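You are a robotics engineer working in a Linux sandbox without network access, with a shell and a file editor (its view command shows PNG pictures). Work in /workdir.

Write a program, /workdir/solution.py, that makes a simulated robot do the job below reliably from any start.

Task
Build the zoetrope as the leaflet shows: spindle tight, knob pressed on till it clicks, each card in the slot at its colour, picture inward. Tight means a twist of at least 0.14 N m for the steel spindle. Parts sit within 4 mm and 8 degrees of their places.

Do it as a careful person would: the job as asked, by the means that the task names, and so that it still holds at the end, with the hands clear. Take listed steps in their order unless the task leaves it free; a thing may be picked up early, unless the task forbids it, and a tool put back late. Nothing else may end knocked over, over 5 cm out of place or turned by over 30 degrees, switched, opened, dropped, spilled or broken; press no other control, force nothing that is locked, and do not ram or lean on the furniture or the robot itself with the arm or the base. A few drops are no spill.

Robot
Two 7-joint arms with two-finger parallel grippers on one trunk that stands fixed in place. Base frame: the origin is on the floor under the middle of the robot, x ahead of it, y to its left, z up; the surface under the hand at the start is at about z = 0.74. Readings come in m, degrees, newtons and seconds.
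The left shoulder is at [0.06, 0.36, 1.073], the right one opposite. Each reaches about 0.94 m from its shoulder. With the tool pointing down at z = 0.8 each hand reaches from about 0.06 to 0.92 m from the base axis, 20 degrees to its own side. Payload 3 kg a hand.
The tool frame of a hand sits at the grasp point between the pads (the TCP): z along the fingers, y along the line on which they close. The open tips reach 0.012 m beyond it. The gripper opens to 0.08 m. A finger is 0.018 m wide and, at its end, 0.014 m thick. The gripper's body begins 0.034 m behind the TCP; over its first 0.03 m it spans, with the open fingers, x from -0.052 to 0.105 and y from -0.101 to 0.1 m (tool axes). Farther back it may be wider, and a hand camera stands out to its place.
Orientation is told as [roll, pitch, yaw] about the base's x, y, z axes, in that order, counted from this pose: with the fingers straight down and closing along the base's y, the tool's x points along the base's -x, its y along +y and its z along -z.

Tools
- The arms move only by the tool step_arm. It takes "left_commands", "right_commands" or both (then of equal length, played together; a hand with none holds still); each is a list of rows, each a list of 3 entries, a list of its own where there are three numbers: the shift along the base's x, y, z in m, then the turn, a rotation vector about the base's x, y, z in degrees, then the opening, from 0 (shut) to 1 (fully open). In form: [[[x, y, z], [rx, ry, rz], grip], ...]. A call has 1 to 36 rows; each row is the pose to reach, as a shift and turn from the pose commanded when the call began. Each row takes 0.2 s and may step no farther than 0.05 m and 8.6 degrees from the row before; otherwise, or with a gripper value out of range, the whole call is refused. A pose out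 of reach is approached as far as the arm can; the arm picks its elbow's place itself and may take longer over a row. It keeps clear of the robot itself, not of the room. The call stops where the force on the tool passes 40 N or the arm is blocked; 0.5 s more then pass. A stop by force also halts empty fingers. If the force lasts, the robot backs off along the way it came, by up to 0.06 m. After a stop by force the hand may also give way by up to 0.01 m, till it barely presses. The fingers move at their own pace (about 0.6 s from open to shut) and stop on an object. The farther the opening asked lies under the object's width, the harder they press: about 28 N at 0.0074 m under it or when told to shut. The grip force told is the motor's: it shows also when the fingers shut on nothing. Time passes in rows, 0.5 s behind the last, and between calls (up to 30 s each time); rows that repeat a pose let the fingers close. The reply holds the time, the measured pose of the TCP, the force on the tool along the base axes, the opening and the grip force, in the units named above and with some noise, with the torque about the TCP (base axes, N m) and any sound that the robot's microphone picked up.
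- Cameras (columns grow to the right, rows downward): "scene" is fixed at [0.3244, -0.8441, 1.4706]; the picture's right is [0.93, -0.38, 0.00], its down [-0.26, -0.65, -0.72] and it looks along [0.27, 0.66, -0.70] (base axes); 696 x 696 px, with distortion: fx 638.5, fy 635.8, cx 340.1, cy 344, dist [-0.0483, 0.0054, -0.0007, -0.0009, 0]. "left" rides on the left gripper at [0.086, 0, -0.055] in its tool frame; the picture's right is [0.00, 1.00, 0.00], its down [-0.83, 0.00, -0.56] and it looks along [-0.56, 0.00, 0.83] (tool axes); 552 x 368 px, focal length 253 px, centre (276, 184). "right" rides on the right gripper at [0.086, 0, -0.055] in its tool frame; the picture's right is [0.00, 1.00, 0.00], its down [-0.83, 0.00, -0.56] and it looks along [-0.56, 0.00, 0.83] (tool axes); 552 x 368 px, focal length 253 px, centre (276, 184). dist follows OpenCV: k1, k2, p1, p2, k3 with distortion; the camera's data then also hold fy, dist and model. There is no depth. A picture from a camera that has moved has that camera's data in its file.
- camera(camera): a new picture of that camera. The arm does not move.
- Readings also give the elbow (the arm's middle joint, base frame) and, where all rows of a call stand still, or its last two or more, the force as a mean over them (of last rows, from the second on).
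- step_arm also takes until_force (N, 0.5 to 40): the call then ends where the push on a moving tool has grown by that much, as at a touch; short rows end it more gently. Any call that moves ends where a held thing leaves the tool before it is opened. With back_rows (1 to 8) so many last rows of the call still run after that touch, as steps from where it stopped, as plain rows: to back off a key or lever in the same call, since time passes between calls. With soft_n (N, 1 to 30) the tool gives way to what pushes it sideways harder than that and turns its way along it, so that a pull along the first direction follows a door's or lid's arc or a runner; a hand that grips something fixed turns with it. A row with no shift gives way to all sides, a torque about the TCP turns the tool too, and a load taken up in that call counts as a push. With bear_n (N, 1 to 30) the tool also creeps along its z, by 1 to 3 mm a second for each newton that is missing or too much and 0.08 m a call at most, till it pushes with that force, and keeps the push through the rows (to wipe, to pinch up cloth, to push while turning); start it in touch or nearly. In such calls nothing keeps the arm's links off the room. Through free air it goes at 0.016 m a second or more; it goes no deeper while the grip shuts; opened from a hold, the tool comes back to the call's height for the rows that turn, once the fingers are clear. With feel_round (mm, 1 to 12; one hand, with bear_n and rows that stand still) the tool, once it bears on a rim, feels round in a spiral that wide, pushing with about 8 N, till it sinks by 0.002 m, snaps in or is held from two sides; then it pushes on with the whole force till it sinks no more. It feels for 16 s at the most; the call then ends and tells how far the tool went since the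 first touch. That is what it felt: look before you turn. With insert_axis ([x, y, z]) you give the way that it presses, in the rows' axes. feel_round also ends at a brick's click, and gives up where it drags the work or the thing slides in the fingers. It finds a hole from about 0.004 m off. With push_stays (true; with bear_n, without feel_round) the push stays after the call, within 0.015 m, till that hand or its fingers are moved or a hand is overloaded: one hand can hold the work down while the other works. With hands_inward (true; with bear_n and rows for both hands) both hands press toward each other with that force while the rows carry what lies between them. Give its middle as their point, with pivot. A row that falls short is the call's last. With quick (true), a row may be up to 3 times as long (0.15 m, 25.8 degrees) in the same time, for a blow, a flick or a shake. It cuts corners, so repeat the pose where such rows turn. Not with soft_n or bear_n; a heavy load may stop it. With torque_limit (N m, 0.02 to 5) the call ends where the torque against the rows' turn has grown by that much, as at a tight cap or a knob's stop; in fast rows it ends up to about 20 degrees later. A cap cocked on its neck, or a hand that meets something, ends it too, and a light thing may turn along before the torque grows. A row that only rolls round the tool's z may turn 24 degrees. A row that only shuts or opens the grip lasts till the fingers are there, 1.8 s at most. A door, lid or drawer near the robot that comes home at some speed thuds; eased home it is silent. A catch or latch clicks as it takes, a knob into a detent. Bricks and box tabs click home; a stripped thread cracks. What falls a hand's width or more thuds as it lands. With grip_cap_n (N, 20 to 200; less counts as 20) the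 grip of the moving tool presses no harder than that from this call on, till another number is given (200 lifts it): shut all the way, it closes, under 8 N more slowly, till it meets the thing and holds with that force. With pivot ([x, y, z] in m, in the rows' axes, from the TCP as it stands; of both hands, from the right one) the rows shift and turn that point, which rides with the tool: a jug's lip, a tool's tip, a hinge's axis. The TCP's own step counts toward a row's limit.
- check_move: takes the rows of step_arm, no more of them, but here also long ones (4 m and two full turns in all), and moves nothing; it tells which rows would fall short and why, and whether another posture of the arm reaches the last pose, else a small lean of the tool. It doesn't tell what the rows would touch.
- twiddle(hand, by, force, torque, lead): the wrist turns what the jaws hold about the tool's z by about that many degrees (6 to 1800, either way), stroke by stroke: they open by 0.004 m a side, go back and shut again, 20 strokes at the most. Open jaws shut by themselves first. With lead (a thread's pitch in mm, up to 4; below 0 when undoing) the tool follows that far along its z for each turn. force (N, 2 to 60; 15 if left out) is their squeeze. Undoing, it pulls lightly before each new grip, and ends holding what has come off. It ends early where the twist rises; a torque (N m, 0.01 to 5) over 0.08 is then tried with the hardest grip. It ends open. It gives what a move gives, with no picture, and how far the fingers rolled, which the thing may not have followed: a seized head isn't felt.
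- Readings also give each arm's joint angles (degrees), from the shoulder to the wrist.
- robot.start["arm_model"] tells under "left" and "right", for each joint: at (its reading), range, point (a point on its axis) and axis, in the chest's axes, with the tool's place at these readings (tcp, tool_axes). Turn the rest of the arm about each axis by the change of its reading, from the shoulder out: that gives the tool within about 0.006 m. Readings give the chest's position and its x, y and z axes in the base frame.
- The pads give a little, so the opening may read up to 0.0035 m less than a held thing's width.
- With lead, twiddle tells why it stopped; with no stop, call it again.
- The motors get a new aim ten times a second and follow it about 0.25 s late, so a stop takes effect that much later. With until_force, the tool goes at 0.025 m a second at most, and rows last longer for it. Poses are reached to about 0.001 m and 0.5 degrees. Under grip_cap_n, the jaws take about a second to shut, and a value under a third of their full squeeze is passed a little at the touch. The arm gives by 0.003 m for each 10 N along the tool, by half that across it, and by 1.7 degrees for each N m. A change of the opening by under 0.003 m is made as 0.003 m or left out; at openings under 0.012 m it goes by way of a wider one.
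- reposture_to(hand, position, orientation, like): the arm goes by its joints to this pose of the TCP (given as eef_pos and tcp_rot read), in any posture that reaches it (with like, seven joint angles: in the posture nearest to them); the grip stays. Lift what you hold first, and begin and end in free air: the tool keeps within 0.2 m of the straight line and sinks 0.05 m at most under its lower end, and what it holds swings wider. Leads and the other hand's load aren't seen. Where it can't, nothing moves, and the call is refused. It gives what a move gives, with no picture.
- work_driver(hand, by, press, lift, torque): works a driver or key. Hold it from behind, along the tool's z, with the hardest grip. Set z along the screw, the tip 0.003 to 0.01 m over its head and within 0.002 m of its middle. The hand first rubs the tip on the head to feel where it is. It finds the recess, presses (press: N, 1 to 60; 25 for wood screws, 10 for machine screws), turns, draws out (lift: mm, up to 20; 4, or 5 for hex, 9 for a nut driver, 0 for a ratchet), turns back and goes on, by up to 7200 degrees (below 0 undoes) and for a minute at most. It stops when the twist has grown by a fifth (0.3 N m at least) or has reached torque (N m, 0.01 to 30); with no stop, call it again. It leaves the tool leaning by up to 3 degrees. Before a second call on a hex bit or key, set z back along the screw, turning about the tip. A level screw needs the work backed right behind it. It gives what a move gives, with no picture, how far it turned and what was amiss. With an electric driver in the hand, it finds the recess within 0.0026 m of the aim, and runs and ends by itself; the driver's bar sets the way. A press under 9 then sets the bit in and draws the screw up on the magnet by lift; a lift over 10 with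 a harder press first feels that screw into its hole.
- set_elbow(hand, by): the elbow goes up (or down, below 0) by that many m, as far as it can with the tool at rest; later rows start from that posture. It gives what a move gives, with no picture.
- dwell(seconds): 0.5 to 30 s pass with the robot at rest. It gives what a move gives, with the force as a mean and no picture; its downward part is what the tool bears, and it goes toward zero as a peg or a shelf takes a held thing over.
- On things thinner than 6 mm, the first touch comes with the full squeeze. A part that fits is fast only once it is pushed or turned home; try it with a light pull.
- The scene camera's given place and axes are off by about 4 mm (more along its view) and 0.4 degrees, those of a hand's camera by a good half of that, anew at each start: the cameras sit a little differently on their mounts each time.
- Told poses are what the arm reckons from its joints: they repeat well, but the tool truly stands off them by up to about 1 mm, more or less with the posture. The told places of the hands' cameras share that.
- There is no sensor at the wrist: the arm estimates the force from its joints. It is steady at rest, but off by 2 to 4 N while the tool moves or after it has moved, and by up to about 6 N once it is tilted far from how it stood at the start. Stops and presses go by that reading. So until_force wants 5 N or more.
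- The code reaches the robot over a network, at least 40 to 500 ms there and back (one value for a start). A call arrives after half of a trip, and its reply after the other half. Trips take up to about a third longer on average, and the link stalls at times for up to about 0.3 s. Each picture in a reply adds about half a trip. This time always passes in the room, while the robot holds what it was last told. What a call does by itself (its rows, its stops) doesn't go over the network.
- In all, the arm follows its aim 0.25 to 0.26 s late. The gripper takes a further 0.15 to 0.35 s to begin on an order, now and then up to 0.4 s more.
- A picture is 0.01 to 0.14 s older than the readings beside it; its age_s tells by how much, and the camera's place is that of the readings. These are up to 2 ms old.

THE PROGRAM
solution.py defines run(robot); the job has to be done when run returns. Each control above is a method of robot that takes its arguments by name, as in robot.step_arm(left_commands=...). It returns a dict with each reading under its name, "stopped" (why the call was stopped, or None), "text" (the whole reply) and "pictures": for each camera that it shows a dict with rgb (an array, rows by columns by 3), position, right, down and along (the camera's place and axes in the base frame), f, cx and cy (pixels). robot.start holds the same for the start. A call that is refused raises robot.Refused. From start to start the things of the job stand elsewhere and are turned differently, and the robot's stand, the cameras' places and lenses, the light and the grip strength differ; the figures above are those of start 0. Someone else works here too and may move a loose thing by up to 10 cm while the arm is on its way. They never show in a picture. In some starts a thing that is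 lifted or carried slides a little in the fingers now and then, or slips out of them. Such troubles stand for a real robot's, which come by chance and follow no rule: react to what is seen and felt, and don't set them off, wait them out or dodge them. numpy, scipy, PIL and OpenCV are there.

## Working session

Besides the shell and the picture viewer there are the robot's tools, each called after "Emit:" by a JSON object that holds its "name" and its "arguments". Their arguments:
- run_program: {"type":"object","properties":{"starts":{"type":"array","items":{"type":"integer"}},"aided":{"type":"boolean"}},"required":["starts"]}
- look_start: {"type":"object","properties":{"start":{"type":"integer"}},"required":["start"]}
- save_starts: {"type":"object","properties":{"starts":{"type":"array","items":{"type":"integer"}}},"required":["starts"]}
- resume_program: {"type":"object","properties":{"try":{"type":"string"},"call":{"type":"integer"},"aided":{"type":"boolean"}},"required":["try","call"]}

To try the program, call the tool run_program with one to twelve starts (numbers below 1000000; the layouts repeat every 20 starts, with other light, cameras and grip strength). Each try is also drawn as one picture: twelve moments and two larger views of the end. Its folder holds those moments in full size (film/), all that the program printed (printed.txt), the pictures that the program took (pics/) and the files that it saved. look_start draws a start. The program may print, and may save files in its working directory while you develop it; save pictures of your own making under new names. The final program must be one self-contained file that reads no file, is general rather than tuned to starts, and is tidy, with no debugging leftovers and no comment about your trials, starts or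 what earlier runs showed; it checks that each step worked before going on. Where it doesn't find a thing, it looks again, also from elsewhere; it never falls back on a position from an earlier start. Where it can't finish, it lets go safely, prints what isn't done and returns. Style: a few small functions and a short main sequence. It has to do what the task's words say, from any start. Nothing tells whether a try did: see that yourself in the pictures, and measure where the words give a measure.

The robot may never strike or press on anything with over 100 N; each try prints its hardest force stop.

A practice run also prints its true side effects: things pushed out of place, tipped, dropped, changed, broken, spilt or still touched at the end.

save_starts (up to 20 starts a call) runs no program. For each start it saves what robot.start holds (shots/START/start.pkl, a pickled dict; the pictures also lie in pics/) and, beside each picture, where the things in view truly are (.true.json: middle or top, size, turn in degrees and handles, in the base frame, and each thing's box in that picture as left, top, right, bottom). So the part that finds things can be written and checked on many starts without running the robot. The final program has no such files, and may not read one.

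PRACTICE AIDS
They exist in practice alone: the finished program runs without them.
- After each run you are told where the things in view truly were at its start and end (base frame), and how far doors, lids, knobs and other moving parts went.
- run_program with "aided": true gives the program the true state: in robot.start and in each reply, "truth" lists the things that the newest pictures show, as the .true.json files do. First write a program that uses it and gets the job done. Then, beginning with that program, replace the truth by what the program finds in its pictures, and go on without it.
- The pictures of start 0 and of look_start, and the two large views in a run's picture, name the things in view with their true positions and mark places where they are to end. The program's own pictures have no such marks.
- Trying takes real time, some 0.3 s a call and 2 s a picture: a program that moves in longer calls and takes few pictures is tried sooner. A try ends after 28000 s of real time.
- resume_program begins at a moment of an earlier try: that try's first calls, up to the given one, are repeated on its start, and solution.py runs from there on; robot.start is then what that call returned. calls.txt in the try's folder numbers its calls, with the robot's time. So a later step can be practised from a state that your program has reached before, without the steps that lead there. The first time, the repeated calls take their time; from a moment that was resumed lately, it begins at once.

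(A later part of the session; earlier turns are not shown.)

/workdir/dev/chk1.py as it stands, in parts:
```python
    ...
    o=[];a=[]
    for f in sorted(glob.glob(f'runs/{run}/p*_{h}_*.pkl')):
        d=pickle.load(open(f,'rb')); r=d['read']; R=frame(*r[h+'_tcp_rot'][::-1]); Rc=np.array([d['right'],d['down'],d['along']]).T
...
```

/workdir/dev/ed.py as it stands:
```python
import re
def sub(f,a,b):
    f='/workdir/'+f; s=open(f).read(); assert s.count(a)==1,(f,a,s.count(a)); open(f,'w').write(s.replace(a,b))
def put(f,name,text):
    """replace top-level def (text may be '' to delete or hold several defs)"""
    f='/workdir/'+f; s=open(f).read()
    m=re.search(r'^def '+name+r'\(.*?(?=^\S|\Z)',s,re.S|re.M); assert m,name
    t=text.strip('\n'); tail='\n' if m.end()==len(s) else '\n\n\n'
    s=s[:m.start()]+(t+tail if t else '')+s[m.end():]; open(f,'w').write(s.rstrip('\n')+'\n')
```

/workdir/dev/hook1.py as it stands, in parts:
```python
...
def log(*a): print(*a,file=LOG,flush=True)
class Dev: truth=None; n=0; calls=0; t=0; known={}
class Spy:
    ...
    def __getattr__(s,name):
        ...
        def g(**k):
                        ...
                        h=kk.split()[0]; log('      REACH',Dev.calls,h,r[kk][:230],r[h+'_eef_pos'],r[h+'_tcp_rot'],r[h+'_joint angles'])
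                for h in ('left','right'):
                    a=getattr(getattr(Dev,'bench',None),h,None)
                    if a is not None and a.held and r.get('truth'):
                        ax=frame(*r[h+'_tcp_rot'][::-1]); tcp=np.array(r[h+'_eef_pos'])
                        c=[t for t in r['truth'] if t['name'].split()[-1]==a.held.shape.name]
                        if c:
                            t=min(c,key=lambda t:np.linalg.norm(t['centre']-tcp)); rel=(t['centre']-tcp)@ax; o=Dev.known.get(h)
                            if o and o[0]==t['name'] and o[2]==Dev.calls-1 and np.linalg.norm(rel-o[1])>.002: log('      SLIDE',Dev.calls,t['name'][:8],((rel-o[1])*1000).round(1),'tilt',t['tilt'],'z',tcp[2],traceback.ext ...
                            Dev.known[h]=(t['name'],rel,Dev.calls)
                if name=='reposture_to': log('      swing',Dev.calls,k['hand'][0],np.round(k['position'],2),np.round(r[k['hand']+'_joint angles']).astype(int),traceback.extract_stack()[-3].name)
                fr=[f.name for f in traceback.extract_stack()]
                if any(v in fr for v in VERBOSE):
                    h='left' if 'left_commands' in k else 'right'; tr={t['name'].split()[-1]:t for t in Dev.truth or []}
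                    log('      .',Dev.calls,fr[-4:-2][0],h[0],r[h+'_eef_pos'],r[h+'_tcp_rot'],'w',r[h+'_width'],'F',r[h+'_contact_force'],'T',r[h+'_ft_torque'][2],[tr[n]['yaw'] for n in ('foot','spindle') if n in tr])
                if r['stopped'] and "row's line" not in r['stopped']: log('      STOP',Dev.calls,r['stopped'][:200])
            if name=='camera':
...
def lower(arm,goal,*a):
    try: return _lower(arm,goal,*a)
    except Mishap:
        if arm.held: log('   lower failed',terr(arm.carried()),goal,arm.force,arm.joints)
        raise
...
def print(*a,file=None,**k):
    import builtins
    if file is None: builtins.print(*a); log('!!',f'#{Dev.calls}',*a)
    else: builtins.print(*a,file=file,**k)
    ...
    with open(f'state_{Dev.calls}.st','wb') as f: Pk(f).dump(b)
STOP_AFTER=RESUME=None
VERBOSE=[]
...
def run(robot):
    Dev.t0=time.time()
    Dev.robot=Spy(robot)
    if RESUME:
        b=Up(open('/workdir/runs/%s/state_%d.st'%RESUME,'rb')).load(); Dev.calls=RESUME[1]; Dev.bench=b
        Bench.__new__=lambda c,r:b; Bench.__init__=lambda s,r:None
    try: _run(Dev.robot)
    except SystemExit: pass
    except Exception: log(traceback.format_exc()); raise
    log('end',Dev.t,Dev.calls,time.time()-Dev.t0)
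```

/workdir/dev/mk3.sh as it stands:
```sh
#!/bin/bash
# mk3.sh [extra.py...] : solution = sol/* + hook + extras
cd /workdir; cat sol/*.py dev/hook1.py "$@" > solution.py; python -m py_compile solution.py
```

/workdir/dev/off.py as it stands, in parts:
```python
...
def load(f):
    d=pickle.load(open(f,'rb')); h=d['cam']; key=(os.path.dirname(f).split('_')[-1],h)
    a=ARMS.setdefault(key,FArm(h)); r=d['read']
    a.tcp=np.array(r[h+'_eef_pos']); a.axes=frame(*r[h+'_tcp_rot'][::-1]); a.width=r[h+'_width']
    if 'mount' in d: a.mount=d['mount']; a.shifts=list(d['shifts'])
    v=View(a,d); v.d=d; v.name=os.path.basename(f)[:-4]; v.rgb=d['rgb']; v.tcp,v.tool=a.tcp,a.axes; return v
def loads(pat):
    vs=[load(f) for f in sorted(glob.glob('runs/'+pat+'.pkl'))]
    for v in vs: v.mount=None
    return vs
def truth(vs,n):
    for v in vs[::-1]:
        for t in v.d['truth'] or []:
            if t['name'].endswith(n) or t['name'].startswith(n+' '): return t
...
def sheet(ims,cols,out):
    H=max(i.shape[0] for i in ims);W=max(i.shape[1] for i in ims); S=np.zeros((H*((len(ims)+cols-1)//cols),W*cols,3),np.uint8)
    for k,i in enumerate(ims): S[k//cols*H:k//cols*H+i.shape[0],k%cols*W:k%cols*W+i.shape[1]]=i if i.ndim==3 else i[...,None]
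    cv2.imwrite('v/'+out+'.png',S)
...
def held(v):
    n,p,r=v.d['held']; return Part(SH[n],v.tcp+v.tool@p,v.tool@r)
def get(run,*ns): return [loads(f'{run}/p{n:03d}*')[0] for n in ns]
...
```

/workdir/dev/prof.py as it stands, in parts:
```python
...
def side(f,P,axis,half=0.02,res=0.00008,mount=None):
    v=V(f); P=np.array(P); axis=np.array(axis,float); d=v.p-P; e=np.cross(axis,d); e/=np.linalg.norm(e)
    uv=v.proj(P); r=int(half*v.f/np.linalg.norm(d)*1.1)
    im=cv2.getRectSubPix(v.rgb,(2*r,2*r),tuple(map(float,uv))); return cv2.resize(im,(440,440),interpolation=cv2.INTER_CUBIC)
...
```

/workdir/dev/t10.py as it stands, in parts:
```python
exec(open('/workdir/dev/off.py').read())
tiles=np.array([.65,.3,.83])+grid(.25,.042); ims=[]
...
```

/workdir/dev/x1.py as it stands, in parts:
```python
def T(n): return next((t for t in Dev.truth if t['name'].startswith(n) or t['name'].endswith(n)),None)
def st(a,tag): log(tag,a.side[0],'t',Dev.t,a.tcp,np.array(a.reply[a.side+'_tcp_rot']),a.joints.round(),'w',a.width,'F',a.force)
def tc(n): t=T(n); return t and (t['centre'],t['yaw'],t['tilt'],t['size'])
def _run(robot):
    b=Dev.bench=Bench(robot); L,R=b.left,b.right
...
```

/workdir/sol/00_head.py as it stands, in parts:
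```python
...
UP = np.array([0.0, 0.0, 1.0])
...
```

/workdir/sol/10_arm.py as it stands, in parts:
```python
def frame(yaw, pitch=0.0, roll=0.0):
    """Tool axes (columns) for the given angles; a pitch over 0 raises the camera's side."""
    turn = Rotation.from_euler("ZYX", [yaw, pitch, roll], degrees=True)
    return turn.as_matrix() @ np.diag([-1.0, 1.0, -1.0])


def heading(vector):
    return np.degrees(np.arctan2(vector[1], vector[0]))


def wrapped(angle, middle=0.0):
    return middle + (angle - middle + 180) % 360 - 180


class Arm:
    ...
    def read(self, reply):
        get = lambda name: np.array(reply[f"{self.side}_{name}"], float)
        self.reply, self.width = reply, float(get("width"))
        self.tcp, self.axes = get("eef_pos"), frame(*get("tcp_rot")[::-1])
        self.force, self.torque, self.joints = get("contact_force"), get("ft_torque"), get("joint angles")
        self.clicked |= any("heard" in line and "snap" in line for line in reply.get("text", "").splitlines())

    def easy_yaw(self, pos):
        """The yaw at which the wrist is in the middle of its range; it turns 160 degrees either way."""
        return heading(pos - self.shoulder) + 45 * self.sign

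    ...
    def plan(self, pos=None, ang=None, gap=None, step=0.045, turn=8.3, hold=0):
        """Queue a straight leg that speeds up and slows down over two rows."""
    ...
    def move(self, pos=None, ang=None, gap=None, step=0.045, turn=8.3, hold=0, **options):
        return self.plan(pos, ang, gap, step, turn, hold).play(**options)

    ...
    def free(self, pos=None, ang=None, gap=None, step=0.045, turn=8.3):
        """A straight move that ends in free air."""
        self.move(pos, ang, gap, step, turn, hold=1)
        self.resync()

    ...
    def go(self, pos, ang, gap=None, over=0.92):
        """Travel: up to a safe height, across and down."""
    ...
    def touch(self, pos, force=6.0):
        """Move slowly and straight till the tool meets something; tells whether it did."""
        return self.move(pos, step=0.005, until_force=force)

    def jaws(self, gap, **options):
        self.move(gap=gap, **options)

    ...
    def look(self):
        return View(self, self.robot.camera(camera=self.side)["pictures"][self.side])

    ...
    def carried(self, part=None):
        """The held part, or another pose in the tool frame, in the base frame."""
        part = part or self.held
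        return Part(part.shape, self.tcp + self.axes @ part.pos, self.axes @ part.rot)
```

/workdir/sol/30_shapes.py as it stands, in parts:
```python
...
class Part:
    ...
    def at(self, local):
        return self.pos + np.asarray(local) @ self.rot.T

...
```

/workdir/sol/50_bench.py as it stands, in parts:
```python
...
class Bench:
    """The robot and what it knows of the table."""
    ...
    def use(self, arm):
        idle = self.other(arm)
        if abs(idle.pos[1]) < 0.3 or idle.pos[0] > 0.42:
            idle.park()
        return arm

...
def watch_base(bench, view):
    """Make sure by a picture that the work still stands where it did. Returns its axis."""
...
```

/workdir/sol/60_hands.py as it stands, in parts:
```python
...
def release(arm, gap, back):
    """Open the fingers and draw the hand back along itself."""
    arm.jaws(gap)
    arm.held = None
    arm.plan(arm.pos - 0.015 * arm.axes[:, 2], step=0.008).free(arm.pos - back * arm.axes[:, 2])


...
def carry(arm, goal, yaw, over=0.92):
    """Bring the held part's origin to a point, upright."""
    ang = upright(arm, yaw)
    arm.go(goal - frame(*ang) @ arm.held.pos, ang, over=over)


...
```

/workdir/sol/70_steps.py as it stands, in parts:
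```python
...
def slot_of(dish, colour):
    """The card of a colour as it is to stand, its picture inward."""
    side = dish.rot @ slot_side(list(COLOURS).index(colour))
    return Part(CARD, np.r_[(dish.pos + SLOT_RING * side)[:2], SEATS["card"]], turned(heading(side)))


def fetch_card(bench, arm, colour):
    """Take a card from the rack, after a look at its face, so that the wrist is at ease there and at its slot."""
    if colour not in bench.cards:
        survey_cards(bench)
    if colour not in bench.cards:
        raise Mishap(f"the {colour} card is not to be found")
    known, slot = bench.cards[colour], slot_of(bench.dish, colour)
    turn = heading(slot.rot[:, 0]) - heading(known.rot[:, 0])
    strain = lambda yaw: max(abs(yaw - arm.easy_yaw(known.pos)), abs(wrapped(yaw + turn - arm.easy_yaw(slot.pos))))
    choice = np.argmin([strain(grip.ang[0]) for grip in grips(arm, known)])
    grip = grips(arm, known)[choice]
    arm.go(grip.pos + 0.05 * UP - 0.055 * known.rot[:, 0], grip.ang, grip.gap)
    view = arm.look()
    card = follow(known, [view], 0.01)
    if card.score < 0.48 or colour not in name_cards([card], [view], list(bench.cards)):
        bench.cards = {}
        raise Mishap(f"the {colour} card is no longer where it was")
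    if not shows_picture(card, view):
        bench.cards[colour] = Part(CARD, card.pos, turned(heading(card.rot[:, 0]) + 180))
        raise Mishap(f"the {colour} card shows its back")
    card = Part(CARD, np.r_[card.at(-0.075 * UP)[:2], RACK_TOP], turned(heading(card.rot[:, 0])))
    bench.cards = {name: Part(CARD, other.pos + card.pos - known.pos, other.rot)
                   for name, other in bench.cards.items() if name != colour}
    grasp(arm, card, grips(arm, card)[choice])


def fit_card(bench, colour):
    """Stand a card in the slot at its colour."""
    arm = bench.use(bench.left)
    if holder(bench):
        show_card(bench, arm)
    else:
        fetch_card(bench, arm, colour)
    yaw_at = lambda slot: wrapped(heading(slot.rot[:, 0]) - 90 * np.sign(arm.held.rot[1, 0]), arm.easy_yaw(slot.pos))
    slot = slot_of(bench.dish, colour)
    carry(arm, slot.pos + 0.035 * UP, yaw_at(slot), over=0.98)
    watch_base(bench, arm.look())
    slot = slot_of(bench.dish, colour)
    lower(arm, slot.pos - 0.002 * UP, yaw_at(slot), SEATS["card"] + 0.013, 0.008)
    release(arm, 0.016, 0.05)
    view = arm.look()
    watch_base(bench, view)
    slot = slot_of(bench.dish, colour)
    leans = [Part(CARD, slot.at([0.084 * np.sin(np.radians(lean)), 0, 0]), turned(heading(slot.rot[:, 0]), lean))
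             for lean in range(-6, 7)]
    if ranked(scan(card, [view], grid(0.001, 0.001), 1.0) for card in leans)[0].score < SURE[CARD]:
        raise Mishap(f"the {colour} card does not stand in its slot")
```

```bash
cd /workdir; sed -i "s/if o and o\[0\]==t\['name'\]/if 'release' not in [f.name for f in traceback.extract_stack()] and o and o[0]==t['name']/" dev/hook1.py; grep -A12 "== brown" runs/025_start5/log.txt | cut -c1-150; grep -A22 "== yellow" runs/025_start10/log.txt | cut -c1-170; grep -A12 "== red" runs/025_start14/log.txt | cut -c1-150;  grep -A8 "== grey" runs/025_start13/log.txt | cut -c1-150
```

```text
== brown #352 t614.2 real888
   card card [0.5825 0.2454 0.83  ] s0.60 err[0.5 0.3 0. ] tilt3 [35. 16. 23.] 41.0
   #357 p82 shut_on card [0.586  0.2453 0.83  ] s0.00 err[-0.   0.3 -0. ] tilt0 w0.002 ang[-93.   0.   0.] held[-0.1 -0.  -5.8]
      swing 362 l [0.38 0.38 0.99] [ -3 -35   0 165   0  50  -3] park
!! #366 brown: the work was out of sight
      swing 368 r [ 0.38 -0.38  0.99] [ -4 -35   1 165   1  50  -4] park
      swing 375 r [ 0.38 -0.38  0.99] [ -4 -36   1 165   1  50  -4] park
   #375 p87 show_card card [0.5011 0.1195 1.0077] s0.00 err[-0.  -0.5  1.7] tilt0[-0.0009  0.     -0.0077]
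      swing 379 l [0.38 0.38 0.99] [ -3 -35   0 165   0  50  -3] park
!! #383 brown: the work was out of sight
      swing 385 r [ 0.38 -0.38  0.99] [ -3 -36  -1 165  -1  50  -3] park
      swing 392 r [ 0.38 -0.38  0.99] [ -4 -36   0 165   0  50  -3] park
   #392 p92 show_card card [0.501  0.1197 1.0078] s0.00 err[-0.2 -0.2  1.8] tilt0[-0.0013  0.     -0.0076]
== yellow #289 t609.9 real792
   card card [0.7985 0.3272 0.83  ] s0.53 err[ 0.3 -0.7 -0. ] tilt2 [79. -3. 71.] 39.0
   #294 p68 shut_on card [0.7981 0.3274 0.83  ] s0.00 err[ 0.1 -0.6 -0. ] tilt0 w0.0022 ang[83.  0.  0.] held[ 0.   0.  -5.9]
      SLIDE 296 yellow z [-0.6  2.6 -0. ] tilt 1 z 0.9833 free go
      swing 300 l [0.38 0.38 0.99] [ -4 -36   0 165   0  50  -4] park
!! #304 yellow: the work was out of sight
      swing 306 r [ 0.38 -0.38  0.99] [ -2 -36  -1 165  -1  50  -3] park
      swing 313 r [ 0.38 -0.38  0.99] [ -4 -35   0 165   0  50  -4] park
   #313 p73 show_card card [0.5003 0.1194 1.0031] s0.00 err[-0.3 -0.5 -2.9] tilt1[-0.0007  0.     -0.0032]
   #315 p74 watch_base dish [0.6564 0.0292 0.798 ] s0.47 err[ 1.4 -1.8  0. ] tilt3
   lower failed card [0.5908 0.0724 0.9169] s0.00 err[ 1.   0.9 -3.1] tilt2 [0.5906 0.0729 0.885 ] [ 0.3  0.5 15.3] [  4.6  22.7  24.6 115.1 -11.3  44.3 -87.9]
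!! #318 yellow: the card does not go in
      swing 325 r [ 0.38 -0.38  0.99] [ -4 -36   0 165   0  50  -4] park
   #325 p76 show_card card [0.4994 0.1208 0.9963] s0.00 err[-0.4  0.8 -3.7] tilt0[-0.0007 -0.     -0.0029]
   #327 p77 watch_base dish [0.6585 0.0309 0.798 ] s0.50 err[ 1.5 -1.1  0. ] tilt2
   lower failed card [0.59   0.0704 0.9132] s0.00 err[ 0.9 -0.6 -3.8] tilt1 [0.5901 0.0704 0.885 ] [-0.4  1.5 11.5] [  6.4  23.   23.3 114.8 -13.6  44.8 -82.3]
!! #330 yellow: the card does not go in
      swing 337 r [ 0.38 -0.38  0.99] [ -4 -36   0 165   0  50  -4] park
   #337 p79 show_card card [0.4995 0.1208 0.9801] s0.00 err[  0.3   0.7 -21.9] tilt1[-0.0009 -0.      0.0159]
!! #339 yellow: the work has moved
      swing 346 r [ 0.38 -0.38  0.99] [ -4 -35   0 165   0  50  -4] park
   #346 p82 show_card card [0.5008 0.12   0.9844] s0.00 err[  0.4  -0.  -21.6] tilt1[-0.0006 -0.      0.0154]
   #348 p83 watch_base dish [0.6652 0.0378 0.798 ] s0.66 err[ 1.2 -0.2  0. ] tilt2
== red #263 t454.7 real628
      swing 265 r [ 0.38 -0.38  0.99] [ -4 -35   0 165   0  50  -4] park
   card card [0.5344 0.2699 0.83  ] s0.62 err[ 0.4  0.7 -0. ] tilt2 [41. 48. 27.] 19.0
!! #267 red: the red card shows its back
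   card card [0.5336 0.2696 0.83  ] s0.61 err[-0.1  0.4 -0. ] tilt2 [54. 60. 38.] 12.0
!! #270 red: the red card shows its back
   card card [0.5341 0.2682 0.83  ] s0.68 err[ 0.1 -1.  -0. ] tilt2 [41. 48. 27.] 20.0
!! #273 red: the red card shows its back
   card card [0.5331 0.2695 0.83  ] s0.61 err[-0.6  0.3 -0. ] tilt2 [54. 60. 38.] 12.0
!! #276 red: the red card shows its back
   card card [0.5341 0.2682 0.83  ] s0.67 err[ 0.1 -0.9 -0. ] tilt2 [40. 47. 27.] 20.0
!! #279 red: the red card shows its back
== orange #279 t480.6 real657
== grey #364 t669.0 real1011
   card card [0.7059 0.3557 0.83  ] s0.61 err[-0.  -0.4  0. ] tilt3 [56. -0.  5.] 32.0
   #369 p83 shut_on card [0.7096 0.3556 0.83  ] s0.00 err[-0.4 -0.4 -0. ] tilt0 w0.0021 ang[-93.   0.   0.] held[-0.4  0.  -6.1]
   #372 p84 watch_base dish [0.5964 0.0077 0.798 ] s0.51 err[-0.6 -1.3  0. ] tilt0
   #375 p84 lower card [0.6702 0.0366 0.8855] s0.00 err[ 0.2 -0.4  0.5] tilt0 above0.5 F[-0.2 -0.2  1.8]
      SLIDE 376 grey zoe [ 0.6  3.6 -2.1] tilt 5 z 0.8793 jaws release
   #378 p85 watch_base dish [0.5966 0.0078 0.798 ] s0.70 err[-0.4 -1.2  0. ] tilt0
!! #378 grey: the grey card does not stand in its slot
   #386 p89 survey_cards bla0.80 whi0.70
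```

```bash
cd /workdir; cat > /tmp/a.py <<'E'
exec(open('/workdir/dev/off.py').read())
ims=[]
for run,n in (('025_start5',83),('025_start10',69),('025_start13',85),('025_start14',None),('025_start6',None),('025_start10',67)):
    if n is None:
        f=sorted(glob.glob(f'runs/{run}/p*'+('fetch_card' if run.endswith('14') else 'fit_card')+'.pkl'))[0 if run.endswith('14') else 4]; n=int(os.path.basename(f)[1:4])
    v=get(run,n)[0]; im=np.ascontiguousarray(v.rgb[...,::-1]); cv2.putText(im,run+' '+v.name,(3,15),0,.5,(0,255,255),1); ims.append(im)
    t=truth([v],'dish'); print(run,v.name,t and (t['centre'],t['tilt']),v.tcp)
sheet(ims,2,'a')
E
python /tmp/a.py
```

```text
025_start5 p083_left_fit_card ([0.634, -0.008, 0.813], 0) [0.5817 0.0519 0.9162]
025_start10 p069_left_fit_card ([0.655, 0.031, 0.813], 3) [0.5873 0.0668 0.9204]
025_start13 p085_left_fit_card ([0.597, 0.009, 0.813], 0) [0.6694 0.0362 0.9294]
025_start14 p067_left_fetch_card ([0.595, -0.073, 0.813], 0) [0.4795 0.2712 0.8731]
025_start6 p071_left_fit_card ([0.62, -0.02, 0.813], 0) [0.5715 0.0414 0.9163]
025_start10 p067_left_fit_card ([0.656, 0.031, 0.813], 0) [0.5779 0.0277 0.9295]
```

View /workdir/v/a.png

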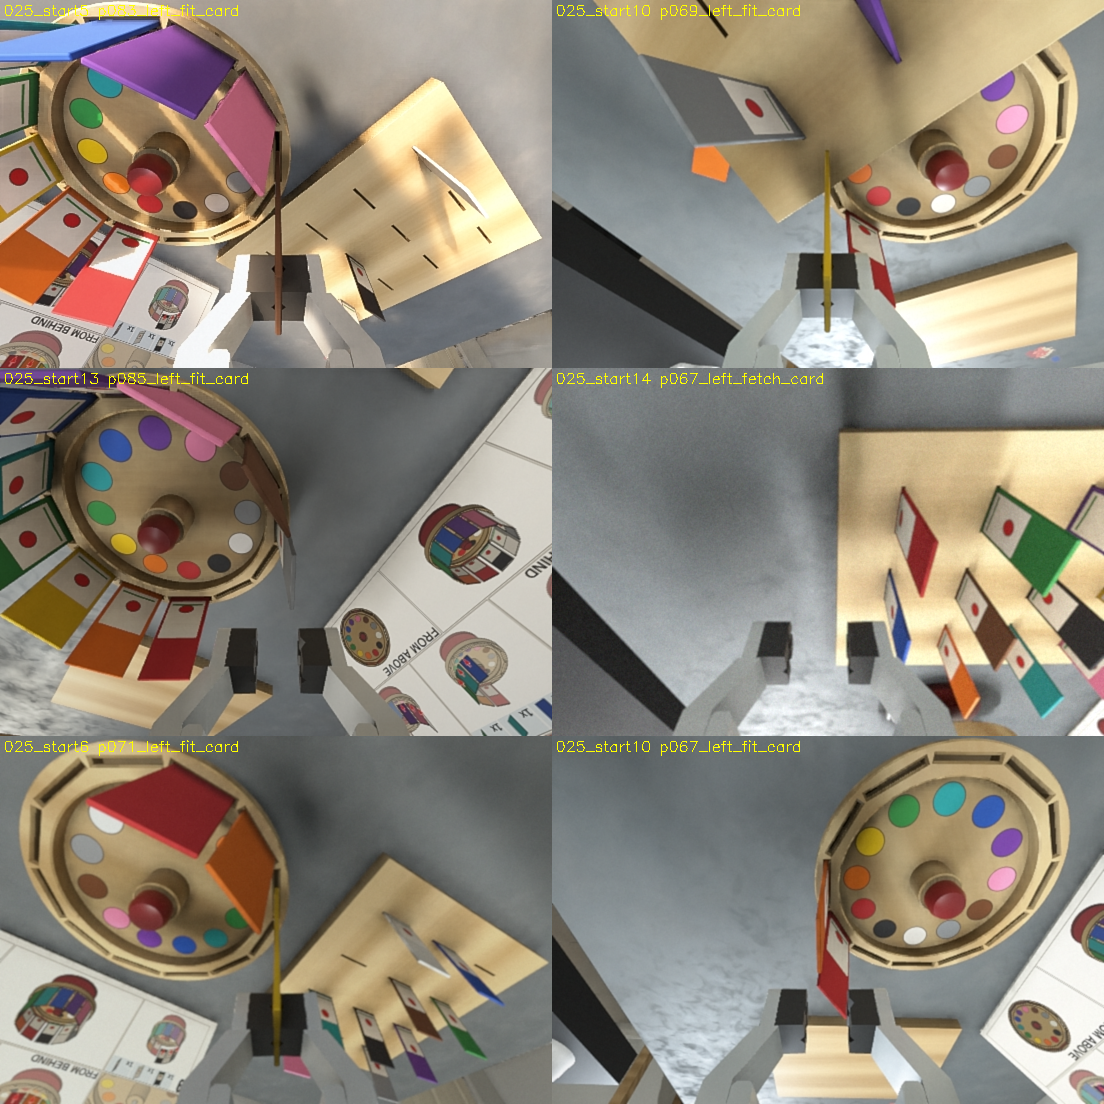

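```bash
cd /workdir; sed -n '/== screwing/,/ring: the ring is not/p' runs/025_start7/log.txt | grep -v swing | cut -c1-135 | awk 'NR<3 || NR>14' | head -48; echo; sed -n '/== knob/,/== click/p' runs/025_start6/log.txt | cut -c1-170; echo; sed -n '/== spindle/,/!!/p' runs/025_start9/log.txt | cut -c1-170; python - <<'E'
import pickle,glob
for n in (68,69,73):
    r=pickle.load(open(glob.glob(f'/workdir/runs/025_start10/p{n:03d}*')[0],'rb'))['read']; print(r['left_contact_force'],r['left_ft_torque'])
E
```

```text
== screwing #103 t177.2 real263
   #107 p33 watch_base foot [ 0.5832 -0.0699  0.74  ] s0.56 err[0.2 0.1 0. ] tilt0
   #163 p39 shut_on spindle [ 0.5845 -0.0702  0.7824] s0.61 err[0.5 0.8 1.4] tilt0 w0.0076 ang[71.  0.  0.] held[ 0.6 -0.  36.8]
== tightening #167 t284.7 real416
   #171 p40 watch_base foot [ 0.585  -0.0708  0.74  ] s0.64 err[1.  0.2 0. ] tilt0
!! #222 tightening: the spindle does not feel tight
   #226 p41 watch_base foot [ 0.5838 -0.0706  0.74  ] s0.64 err[ 0.8 -0.6  0. ] tilt0
== ring #277 t577.9 real770
   #284 p43 inspect ring [ 0.5216 -0.3576  0.763 ] s0.70 err[ 1.6 -0.6  0. ] tilt0
   #289 p44 shut_on ring [ 0.5216 -0.3576  0.763 ] s0.74 err[ 1.6 -0.6  0. ] tilt0 w0.0228 ang[0. 0. 0.] held[0.4 0.  8.4]
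   #290 p45 regard err[ 1.6 -0.8  0. ] tilt0 -> ring [ 0.5216 -0.3578  0.763 ] s0.00 err[ 1.6 -0.8  0. ] tilt0 0.64 d [0. 0. 0.] pitch 
   #293 p46 regard err[ 1.5 -0.3  0. ] tilt0 -> ring [ 0.5835 -0.0703  0.87  ] s0.00 err[ 1.5 -0.3  0. ] tilt0 0.64 d [0. 0. 0.] pitch 
   #293 p46 watch_base foot [ 0.5829 -0.0703  0.74  ] s0.60 err[ 0.9 -0.3  0. ] tilt0
      text 297 ['the right tool went since the first touch: [-0.0005, -0.0032, 0.0]'] None
      STOP 297 stopped in row 3 (right hand): it sank and bears again, or is held from two sides; the commanded pose is now the measure
   #298 p46 lower ring [ 0.5829 -0.0736  0.7998] s0.00 err[1.9 0.4 0.8] tilt0 above-0.8 F[ 1.5 -3.3 -1.3]
      SLIDE 299 brass be [ 0.8 -1.4  6.6] tilt 0 z 0.8088 jaws release
!! #301 ring: the work has moved
   #306 p49 inspect ring [ 0.496  -0.3283  0.7532] s0.17 err[ -85.  -254.3  -39.8] tilt0
   #310 p51 inspect ring [ 0.4885 -0.3398  0.7693] s0.17 err[ -92.5 -265.8  -23.7] tilt0
   #322 p57 survey_parts foot [ 0.5819 -0.0745  0.74  ] s0.66 err[ 0.9 -0.5  0. ] tilt0
      dish [ 0.7226 -0.3198  0.758 ] s0.81 err[1.6 0.2 0. ] tilt0
      ring [ 0.5058 -0.5256  0.7699] s0.23 err[ -75.2 -451.6  -23.1] tilt0 [0.18, 0.15, 0.11, 0.05, 0.04]
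      knob [ 0.5649 -0.5353  0.749 ] s0.70 [0.32, 0.15]
   #326 p59 inspect ring [ 0.4982 -0.4873  0.7512] s0.15 err[ -82.8 -413.3  -41.8] tilt0
   #330 p61 inspect ring [ 0.5046 -0.523   0.7699] s0.18 err[ -76.4 -449.   -23.1] tilt0
   #334 p63 inspect ring [ 0.6943 -0.3899  0.7532] s0.24 err[ 113.3 -315.9  -39.8] tilt0
   #338 p65 inspect ring [ 0.6929 -0.3895  0.7531] s0.24 err[ 111.9 -315.5  -39.9] tilt0
   #350 p71 survey_parts foot [ 0.5821 -0.0744  0.74  ] s0.67 err[ 1.1 -0.4  0. ] tilt0
      dish [ 0.7223 -0.3198  0.758 ] s0.83 err[1.3 0.2 0. ] tilt0
      ring [ 0.6844 -0.3928  0.7672] s0.21 err[ 103.4 -318.8  -25.8] tilt0 [0.2, 0.19, 0.16, 0.13, 0.09]
      knob [ 0.5629 -0.5363  0.749 ] s0.67 [0.29, 0.17]
   #354 p73 inspect ring [ 0.6752 -0.3888  0.7707] s0.22 err[  94.2 -314.8  -22.3] tilt0
   #358 p75 inspect ring [ 0.667  -0.3792  0.7521] s0.21 err[  86.  -305.2  -40.9] tilt0
   #362 p77 inspect ring [ 0.5087 -0.5122  0.751 ] s0.17 err[ -72.3 -438.2  -42. ] tilt0
   #366 p79 inspect ring [ 0.508  -0.505   0.7517] s0.17 err[ -73.  -431.   -41.3] tilt0
   #370 p81 inspect ring [ 0.4993 -0.4351  0.7688] s0.20 err[ -81.7 -361.1  -24.2] tilt0
   #374 p83 inspect ring [ 0.4988 -0.4351  0.7694] s0.20 err[ -82.2 -361.1  -23.6] tilt0
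   #388 p89 survey_parts foot [ 0.582  -0.0745  0.74  ] s0.64 err[ 1.  -0.5  0. ] tilt0
      dish [ 0.7219 -0.3197  0.758 ] s0.82 err[0.9 0.3 0. ] tilt0
      ring [ 0.505  -0.4224  0.752 ] s0.23 err[ -76.  -348.4  -41. ] tilt0 [0.2, 0.17, 0.12, 0.1, 0.06]
      knob [ 0.5539 -0.5318  0.767 ] s0.69 [0.59]
!! #388 ring: the ring is not to be found

== knob #208 t358.5 real503
   #212 p52 inspect knob [ 0.4761 -0.5962  0.7532] s0.70
   #217 p53 shut_on knob [ 0.4758 -0.5962  0.7534] s0.75 w0.023 ang[63. -8.  0.] held[ 0.4 -0.   4.1]
   #218 p54 regard 0 -> knob [ 0.4758 -0.5962  0.7534] s0.00 0.67 d [0. 0. 0.] pitch -100.2
      STOP 221 stopped in row 9 (right hand): the force on the tool passed its limit at 40 N (the readings are from after the stop); the commanded pose is now the measure
!! #221 knob: the right arm stopped in row 9 (right hand): the force on the tool passed its limit at 40 N (the readings are from after the stop); the commanded pose is no
!! #223 knob: it found no way there; nothing moved
!! #224 knob: it found no way there; nothing moved
      swing 226 r [ 0.48 -0.15  1.03] [-14 -26  41 157 -49  12 -95] unwind
      swing 237 r [ 0.44 -0.14  1.03] [ 30 -20   1 148  -9  44  46] unwind
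   #239 p56 inspect knob [ 0.4736 -0.1489  0.749 ] s0.75
   #244 p57 shut_on knob [ 0.4737 -0.1491  0.749 ] s0.76 w0.0227 ang[0. 0. 0.] held[-0.3  0.  12.2]
   #245 p58 regard 0 -> knob [ 0.4737 -0.1492  0.749 ] s0.00 0.61 d [0. 0. 0.] pitch 179.9
   #248 p59 regard 0 -> knob [ 0.5009 -0.0082  1.0399] s0.00 0.61 d [0. 0. 0.] pitch 179.9
      swing 250 l [0.38 0.38 0.99] [ -4 -35   0 165   0  50  -4] park
      swing 251 l [0.5  0.14 1.04] [-30   5  32 141  90  87  34] hand_over
   #254 p59 shut_on knob [ 0.5009 -0.0082  1.0399] s0.00 w0.0227 ang[90. 90.  0.] held[ 0.1 -0.   9.4]
   #255 p60 regard 0 -> knob [ 0.4997 -0.0082  1.0399] s0.00 0.37 d [0. 0. 0.] pitch 0.2
      swing 260 r [ 0.38 -0.38  0.99] [ -4 -35   0 165   0  50  -4] park
      swing 261 l [0.55 0.12 1.04] [ 19   1   7 122   0  57  26] hand_over
   #263 p61 regard 0 -> knob [ 0.6205 -0.0206  0.885 ] s0.00 0.37 d [0. 0. 0.] pitch 0.2
   #263 p61 watch_base dish [ 0.6198 -0.0216  0.798 ] s0.74 err[-0.2 -0.6  0. ] tilt0
      text 267 ['the left tool went since the first touch: [-0.0001, 0.0002, -0.0088]'] None
      STOP 267 stopped in row 3 (left hand): it sank and bears again, or is held from two sides; the commanded pose is now the measured one
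   #268 p61 lower knob [ 0.6201 -0.0214  0.8387] s0.00 above0.7 F[-2.   1.1  2.8]
== click #270 t470.1 real659

== spindle #52 t99.1 real134
      swing 54 l [0.38 0.38 0.99] [ -4 -36   0 165   0  50  -4] park
   #58 p23 inspect spindle [ 0.5359 -0.0919  0.7549] s0.47 err[ 1.3 -1.3 -0.7] tilt101
   #63 p24 shut_on spindle [ 0.536  -0.0918  0.755 ] s0.53 err[ 1.5 -0.2 -0.6] tilt101 w0.0137 ang[-41.   0.  13.] held[-0.3 -0.  17.9]
   #64 p25 regard err[ 1.5 -0.2 -0.6] tilt101 -> spindle [ 0.536  -0.0918  0.755 ] s0.00 err[ 1.5 -0.2 -0.6] tilt101 0.52 d [0. 0. 0.] pitch 102.3
   #68 p26 regard err[-0.9 -0.5 -0.6] tilt88 -> spindle [ 0.5019 -0.0205  1.0236] s0.00 err[ 0.9 -0.5  0.8] tilt88 0.64 d [ 1.8  0.  -1.2] pitch 15.2
      swing 70 l [0.38 0.38 0.99] [ -4 -35   0 165   0  50  -4] park
      swing 71 l [0.5  0.15 0.99] [ -57   31   57  138   80   79 -155] hand_over
   #74 p26 shut_on spindle [ 0.5019 -0.0205  1.0236] s0.00 err[ 0.9 -0.5  0.8] tilt89 w0.0078 ang[ -90. -102.    0.] held[ 7.5  0.  36.2]
   #75 p27 regard err[ 0.5 -0.5  0.8] tilt89 -> spindle [ 0.5015 -0.0205  1.0236] s0.00 err[ 0.5 -0.5  0.8] tilt89 0.33 d [0. 0. 0.] pitch -12.2
      swing 80 r [ 0.38 -0.38  0.99] [ -4 -35   0 165   0  50  -3] park
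      text 81 ['heard: thud'] thud
      SLIDE 81 steel sp [ -7.6  41.6 257.7] tilt 82 z 1.027 fetch start_spindle
      swing 81 l [0.55 0.12 1.04] [ -6   0  35 128  -1  45   8] hand_over
      STOP 81 stopped (left hand): the held thing left the tool; the commanded pose is now the measured one
!! #81 spindle: row 1 steps farther than a row can; nothing moved
[-0.5, 0.1, 1.2] [0.02, -0.03, 0.01]
[-0.6, 1.1, 11.8] [-0.16, 0.12, -0.05]
[-0.5, 0.2, 0.4] [0.13, -0.08, 0.07]
```

```bash
cd /workdir; ls runs/025_start6/film | head -30; sed -n 218,227p runs/025_start6/calls.txt; python - <<'E'
import pickle,glob
r=pickle.load(open(glob.glob(f'/workdir/runs/025_start6/p054*')[0],'rb'))['read']; print(r['right_joint angles'],r['right_elbow'],r['right_eef_pos'])
E
sed -n '/== ring/,/== dish/p' runs/025_start14/log.txt | grep -v swing | cut -c1-135 | head -14
cat > /tmp/a.py <<'E'
exec(open('/workdir/dev/off.py').read())
ims=[np.ascontiguousarray(v.rgb[...,::-1]) for v in get('025_start6',51,52)]
s=pickle.load(open('shots/6/start.pkl','rb')); ims.append(cv2.resize(s['pictures']['scene']['rgb'][...,::-1],(368,368))); print(s['pictures']['scene']['position'])
ims+= [np.ascontiguousarray(v.rgb[...,::-1]) for v in loads('025_start14/p*pick')[1:2]]
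sheet(ims,2,'a')
E
python /tmp/a.py
```

```text
00_0s.png
01_51s.png
02_77s.png
03_112s.png
04_162s.png
05_204s.png
06_285s.png
07_356s.png
08_489s.png
09_676s.png
10_750s.png
11_840s.png
218 374.5 s camera
219 376.4 s step_arm
220 383.1 s step_arm
221 385.3 s step_arm
222 388.1 s step_arm
223 389.4 s step_arm
224 390.5 s step_arm
225 391.6 s step_arm
226 395.4 s reposture_to
227 398.3 s step_arm
[-93.2, 48.5, 52.0, 133.1, -63.7, 32.7, -54.3] [0.11, -0.6342, 1.2441] [0.4757, -0.5963, 0.7575]
== ring #152 t265.9 real378
   #159 p36 inspect ring [ 0.555  -0.3228  0.7536] s0.45 err[-1.  -1.8  1.6] tilt90
!! #161 ring: the ring is no longer where it was
   #166 p39 inspect ring [ 0.5561 -0.321   0.7525] s0.49 err[0.1 0.  0.5] tilt90
!! #168 ring: the ring is no longer where it was
   #173 p42 inspect ring [ 0.5558 -0.3212  0.7531] s0.47 err[-0.2 -0.2  1.1] tilt90
!! #175 ring: the ring is no longer where it was
   #180 p45 inspect ring [ 0.5557 -0.3213  0.7532] s0.48 err[-0.3 -0.3  1.2] tilt90
   #185 p46 shut_on ring [ 0.5556 -0.3218  0.7536] s0.42 err[-0.4 -0.8  1.6] tilt90 w0.0228 ang[74. -8.  0.] held[6.9 0.  3.4]
   #186 p47 regard err[ 0.1 -1.   1.6] tilt90 -> ring [ 0.5561 -0.322   0.7536] s0.00 err[ 0.1 -1.   1.6] tilt90 0.25 d [0. 0. 0.] pitc
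      SLIDE 191 brass be [-13.4   1.5   2.5] tilt 180 z 0.7559 jaws release
   #198 p49 inspect ring [ 0.4754 -0.1507  0.745 ] s0.81 err[0.4 0.3 0. ] tilt180
   #203 p50 shut_on ring [ 0.4758 -0.1508  0.745 ] s0.83 err[0.8 0.2 0. ] tilt180 w0.0227 ang[0. 0. 0.] held[ 0.1 -0.   8.8]
   #204 p51 regard err[ 0.8  0.4 -0. ] tilt180 -> ring [ 0.4758 -0.1506  0.745 ] s0.00 err[ 0.8  0.4 -0. ] tilt180 0.67 d [0. 0. 0.] pi
[0.0695 0.9427 1.5887]
```

View /workdir/v/a.png

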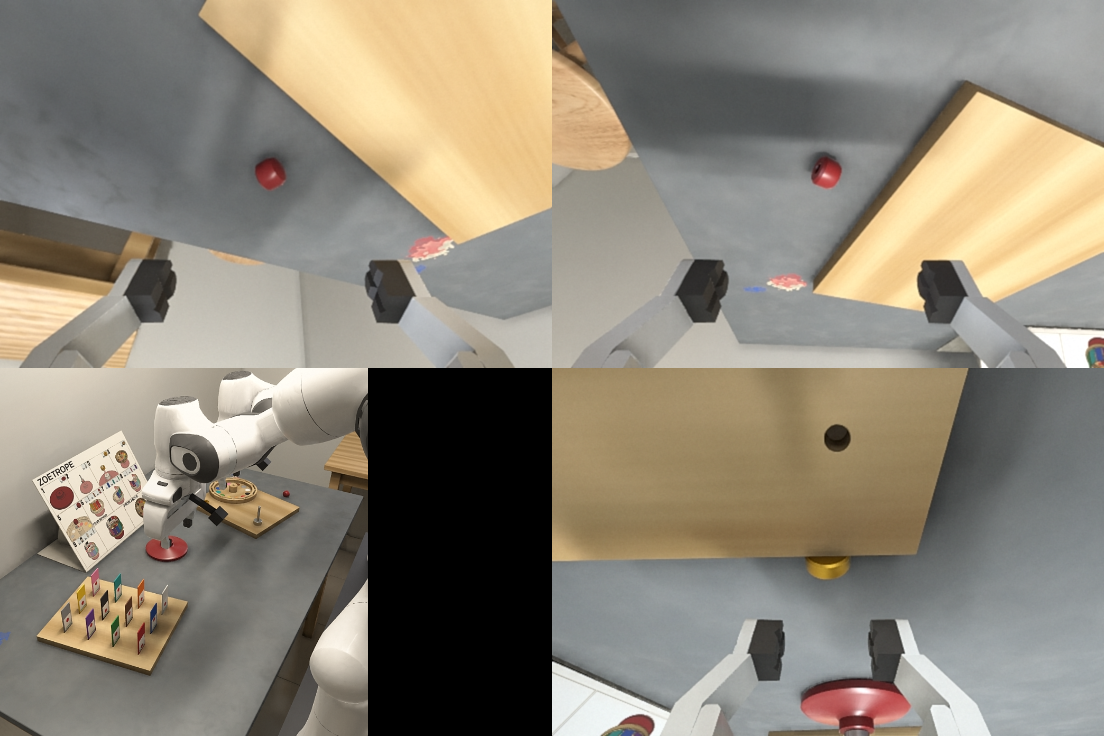

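```bash
cd /workdir; cat > /tmp/e.py <<'E'
exec(open('/workdir/dev/ed.py').read())
f='dev/hook1.py'
sub(f,'''    if RESUME:
        b=Up''','''    global RESUME
    Dev.start=int(os.getcwd().split('start')[-1]) if 'start' in os.getcwd() else -1
    if robot.start['t']>0 and not RESUME:
        import glob
        for d in sorted(glob.glob(f'/workdir/runs/*_start{Dev.start}'))[::-1]:
            if os.path.exists(d+'/calls.txt') and not RESUME:
                for l in open(d+'/calls.txt'):
                    w=l.split()
                    if len(w)>2 and w[0].isdigit() and abs(float(w[1])-robot.start['t'])<.35 and os.path.exists(f'{d}/state_{w[0]}.st'): RESUME=(os.path.basename(d),int(w[0]))
        log('resume',RESUME,robot.start['t'])
    if RESUME:
        b=Up''')
sub(f,"        Bench.__new__=","        for a in b.arms: a.joints=np.array(robot.start[a.side+'_joint angles']) if a.side+'_joint angles' in robot.start else a.joints\n        Bench.__new__=")
sub(f,"STOP_AFTER=RESUME=None","""def T(n): return next((t for t in Dev.truth if t['name'].startswith(n) or t['name'].endswith(n)),None)
def st(a,tag): log(tag,a.side[0],'t',Dev.t,a.tcp,np.array(a.reply[a.side+'_tcp_rot']),'w',a.width,'F',a.force)
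def tc(n): t=T(n); return t and (t['centre'],t['yaw'],t['tilt'])
STOP_AFTER=RESUME=None""")
E
python /tmp/e.py; grep "== red\|== tight" runs/025_start2/log.txt runs/025_start7/log.txt
cat > dev/x2.py <<'E'
def _run(robot):
    b=Bench(robot)
    if Dev.start==7:
        arm=b.right
        arm.go(b.foot.pos * [1, 1, 0] + 0.9 * UP, [arm.easy_yaw(b.foot.pos) + 100], 0.048)
        collar = watch_base(b, arm.look()) + 0.7915 * UP
        yaw=arm.easy_yaw(collar)+135
        arm.go(collar - 0.05 * frame(yaw, 55)[:, 2], (yaw, 55), over=0.9)
        for k in range(12):
            cap=22 if k<6 else 30 if k<9 else 40
            arm.free(collar, (yaw, 55), step=0.012); t0=arm.torque[2]
            arm.jaws(0.0, grip_cap_n=cap); t1=arm.torque[2]; g=arm.reply['right_grasp_force']
            arm.plan(collar - 0.005 * UP, step=0.002).move(ang=(yaw - 45, 55), turn=4, hold=2); t2=arm.torque[2]; F=arm.force
            arm.move(gap=0.048, hold=2)
            log(k,'grip',g,'Tz',t0,t1,t2,arm.torque[2],'d',round(t2-arm.torque[2],2),'F',F,tc('spindle'),tc('foot'))
        arm.free(collar - 0.05 * frame(yaw, 55)[:, 2])
    else:
        arm=b.use(b.left); fetch_card(b,arm,'red')
        yaw_at = lambda slot: wrapped(heading(slot.rot[:, 0]) - 90 * np.sign(arm.held.rot[1, 0]), arm.easy_yaw(slot.pos))
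        slot = slot_of(b.dish, 'red'); carry(arm, slot.pos + 0.035 * UP, yaw_at(slot), over=0.98)
        for r,t in ((0,0),(0,0),(1,0),(-1,0),(1.6,0),(-1.6,0),(0,1.5),(0,-1.5),(0,0)):
            carry(arm, slot.pos + 0.035 * UP, yaw_at(slot)); watch_base(b, arm.look()); slot = slot_of(b.dish, 'red')
            goal=slot.at([r/1000,t/1000,0]); carry(arm, goal+.021*UP, yaw_at(slot)); arm.free(arm.pos + (goal - arm.carried().pos) * [1, 1, 0])
            above = lambda: arm.carried().pos[2] - goal[2]
            o=[arm.force]
            for force in (6,6,10):
                if above()>.002: s=arm.touch(arm.pos-above()*UP,force); o+=[s,round(above()*1000,1),arm.force]
            log('off',r,t,o,tc('dish'),tc('red'))
            arm.free(arm.pos+.025*UP,step=.008)
        lower(arm,slot.pos,yaw_at(slot),.9,.008); release(arm,.012,.05); log(tc('red'))
E
dev/mk3.sh dev/x2.py
```

```text
runs/025_start2/log.txt:== tightening #152 t334.5 real457
runs/025_start2/log.txt:== red #255 t580.0 real765
runs/025_start7/log.txt:== tightening #167 t284.7 real416
```

Emit:
{"name": "resume_program", "arguments": {"try": "025_start7", "call": 167, "aided": true}}

```text
start 7: the program crashed; ended at 288 s after 1 calls; force stops 0; side effects: none; picture: runs/026_start7/film.png
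truly, at the start (base frame, m): zoetrope foot middle [0.619, -0.112, 0.757], turned -87.0 degrees; brass bearing ring middle [0.52, -0.357, 0.763], turned -127.0 degrees; red zoetrope card middle [0.511, 0.317, 0.788], turned -93.0 degrees; orange zoetrope card middle [0.569, 0.17, 0.788], turned -93.0 degrees; yellow zoetrope card middle [0.705, 0.235, 0.788], turned -93.0 degrees; green zoetrope card middle [0.577, 0.313, 0.788], turned -93.0 degrees; teal zoetrope card middle [0.635, 0.166, 0.788], turned -93.0 degrees; blue zoetrope card middle [0.507, 0.245, 0.788], turned -93.0 degrees; purple zoetrope card middle [0.642, 0.31, 0.788], turned -93.0 degrees; pink zoetrope card middle [0.701, 0.163, 0.788], turned -93.0 degrees; brown zoetrope card middle [0.573, 0.242, 0.788], turned -93.0 degrees; grey zoetrope card middle [0.708, 0.307, 0.788], turned -93.0 degrees; white zoetrope card middle [0.503, 0.173, 0.788], turned -93.0 degrees; black zoetrope card middle [0.639, 0.238, 0.788], turned -93.0 degrees; slotted zoetrope dish middle [0.721, -0.32, 0.773], turned -89.0 degrees; steel spindle middle [0.51, -0.253, 0.751], turned -28.0 degrees
truly, at the end (base frame, m): zoetrope foot middle [0.584, -0.071, 0.757], turned -87.0 degrees; brass bearing ring middle [0.52, -0.357, 0.763], turned -127.0 degrees; red zoetrope card middle [0.511, 0.317, 0.788], turned -93.0 degrees; orange zoetrope card middle [0.569, 0.17, 0.788], turned -93.0 degrees; yellow zoetrope card middle [0.705, 0.235, 0.788], turned -93.0 degrees; green zoetrope card middle [0.577, 0.313, 0.788], turned -93.0 degrees; teal zoetrope card middle [0.635, 0.166, 0.788], turned -93.0 degrees; blue zoetrope card middle [0.507, 0.245, 0.788], turned -93.0 degrees; purple zoetrope card middle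 [0.642, 0.31, 0.788], turned -93.0 degrees; pink zoetrope card middle [0.701, 0.163, 0.788], turned -93.0 degrees; brown zoetrope card middle [0.573, 0.242, 0.788], turned -93.0 degrees; grey zoetrope card middle [0.708, 0.307, 0.788], turned -93.0 degrees; white zoetrope card middle [0.503, 0.173, 0.788], turned -93.0 degrees; black zoetrope card middle [0.639, 0.238, 0.788], turned -93.0 degrees; slotted zoetrope dish middle [0.721, -0.32, 0.773], turned -89.0 degrees; steel spindle middle [0.584, -0.071, 0.802], turned 62.0 degrees
Traceback (most recent call last):
  File "solution.py", line 1370, in run
    try: _run(Dev.robot)
         ~~~~^^^^^^^^^^^
  File "solution.py", line 1378, in _run
    arm.go(b.foot.pos * [1, 1, 0] + 0.9 * UP, [arm.easy_yaw(b.foot.pos) + 100], 0.048)
    ~~~~~~^^^^^^^^^^^^^^^^^^^^^^^^^^^^^^^^^^^^^^^^^^^^^^^^^^^^^^^^^^^^^^^^^^^^^^^^^^^^
  File "solution.py", line 153, in go
    self.free(pos, ang, gap)
    ~~~~~~~~~^^^^^^^^^^^^^^^
  File "solution.py", line 128, in free
    self.move(pos, ang, gap, step, turn, hold=1)
    ~~~~~~~~~^^^^^^^^^^^^^^^^^^^^^^^^^^^^^^^^^^^
  File "solution.py", line 118, in move
    return self.plan(pos, ang, gap, step, turn, hold).play(**options)
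           ~~~~~~~~~~~~~~~~~~~~~~~~~~~~~~~~~~~~~~~~~~~~~~~^^^^^^^^^^^
  File "solution.py", line 114, in play
    raise Mishap(f"the {self.side} arm " + (stopped or "does not reach"))
<run_path>.Mishap: the right arm does not reach
```

Emit:
{"name": "resume_program", "arguments": {"try": "025_start2", "call": 255, "aided": true}}

```text
start 2: the program ran to its end; ended at 707 s after 71 calls; force stops 0; side effects: none; picture: runs/027_start2/film.png
truly, at the start (base frame, m): zoetrope foot middle [0.578, 0.03, 0.757], turned 92.0 degrees; brass bearing ring middle [0.501, -0.237, 0.763], turned 30.0 degrees; red zoetrope card middle [0.537, 0.466, 0.788], turned -99.0 degrees; orange zoetrope card middle [0.58, 0.314, 0.788], turned -99.0 degrees; yellow zoetrope card middle [0.722, 0.364, 0.788], turned -99.0 degrees; green zoetrope card middle [0.603, 0.456, 0.788], turned -99.0 degrees; teal zoetrope card middle [0.646, 0.303, 0.788], turned -99.0 degrees; blue zoetrope card middle [0.526, 0.395, 0.788], turned -99.0 degrees; purple zoetrope card middle [0.668, 0.446, 0.788], turned -99.0 degrees; pink zoetrope card middle [0.711, 0.293, 0.788], turned -99.0 degrees; brown zoetrope card middle [0.592, 0.385, 0.788], turned -99.0 degrees; grey zoetrope card middle [0.733, 0.436, 0.788], turned -99.0 degrees; white zoetrope card middle [0.515, 0.324, 0.788], turned -99.0 degrees; black zoetrope card middle [0.657, 0.375, 0.788], turned -99.0 degrees; slotted zoetrope dish middle [0.687, -0.39, 0.773], turned -18.0 degrees; steel spindle middle [0.546, -0.167, 0.758], turned 98.0 degrees
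truly, at the end (base frame, m): zoetrope foot middle [0.579, 0.029, 0.757], turned 90.0 degrees; red zoetrope card middle [0.548, 0.105, 0.845], turned 22.0 degrees; orange zoetrope card middle [0.583, 0.314, 0.788], turned -99.0 degrees; yellow zoetrope card middle [0.724, 0.364, 0.788], turned -99.0 degrees; green zoetrope card middle [0.606, 0.456, 0.788], turned -99.0 degrees; teal zoetrope card middle [0.648, 0.303, 0.788], turned -99.0 degrees; blue zoetrope card middle [0.528, 0.395, 0.788], turned -99.0 degrees; purple zoetrope card middle [0.671, 0.446, 0.788], turned -99.0 degrees; pink zoetrope card middle [0.713, 0.293, 0.788], turned -99.0 degrees; brown zoetrope card middle [0.594, 0.385, 0.788], turned -99.0 degrees; grey zoetrope card middle [0.736, 0.435, 0.788], turned -99.0 degrees; white zoetrope card middle [0.518, 0.324, 0.788], turned -99.0 degrees; black zoetrope card middle [0.659, 0.375, 0.788], turned -99.0 degrees; slotted zoetrope dish middle [0.579, 0.029, 0.813], turned 22.0 degrees; spindle knob middle [0.579, 0.029, 0.838], turned 94.0 degrees; zoetrope parts board middle [0.606, -0.318, 0.749], turned -100.0 degrees
```

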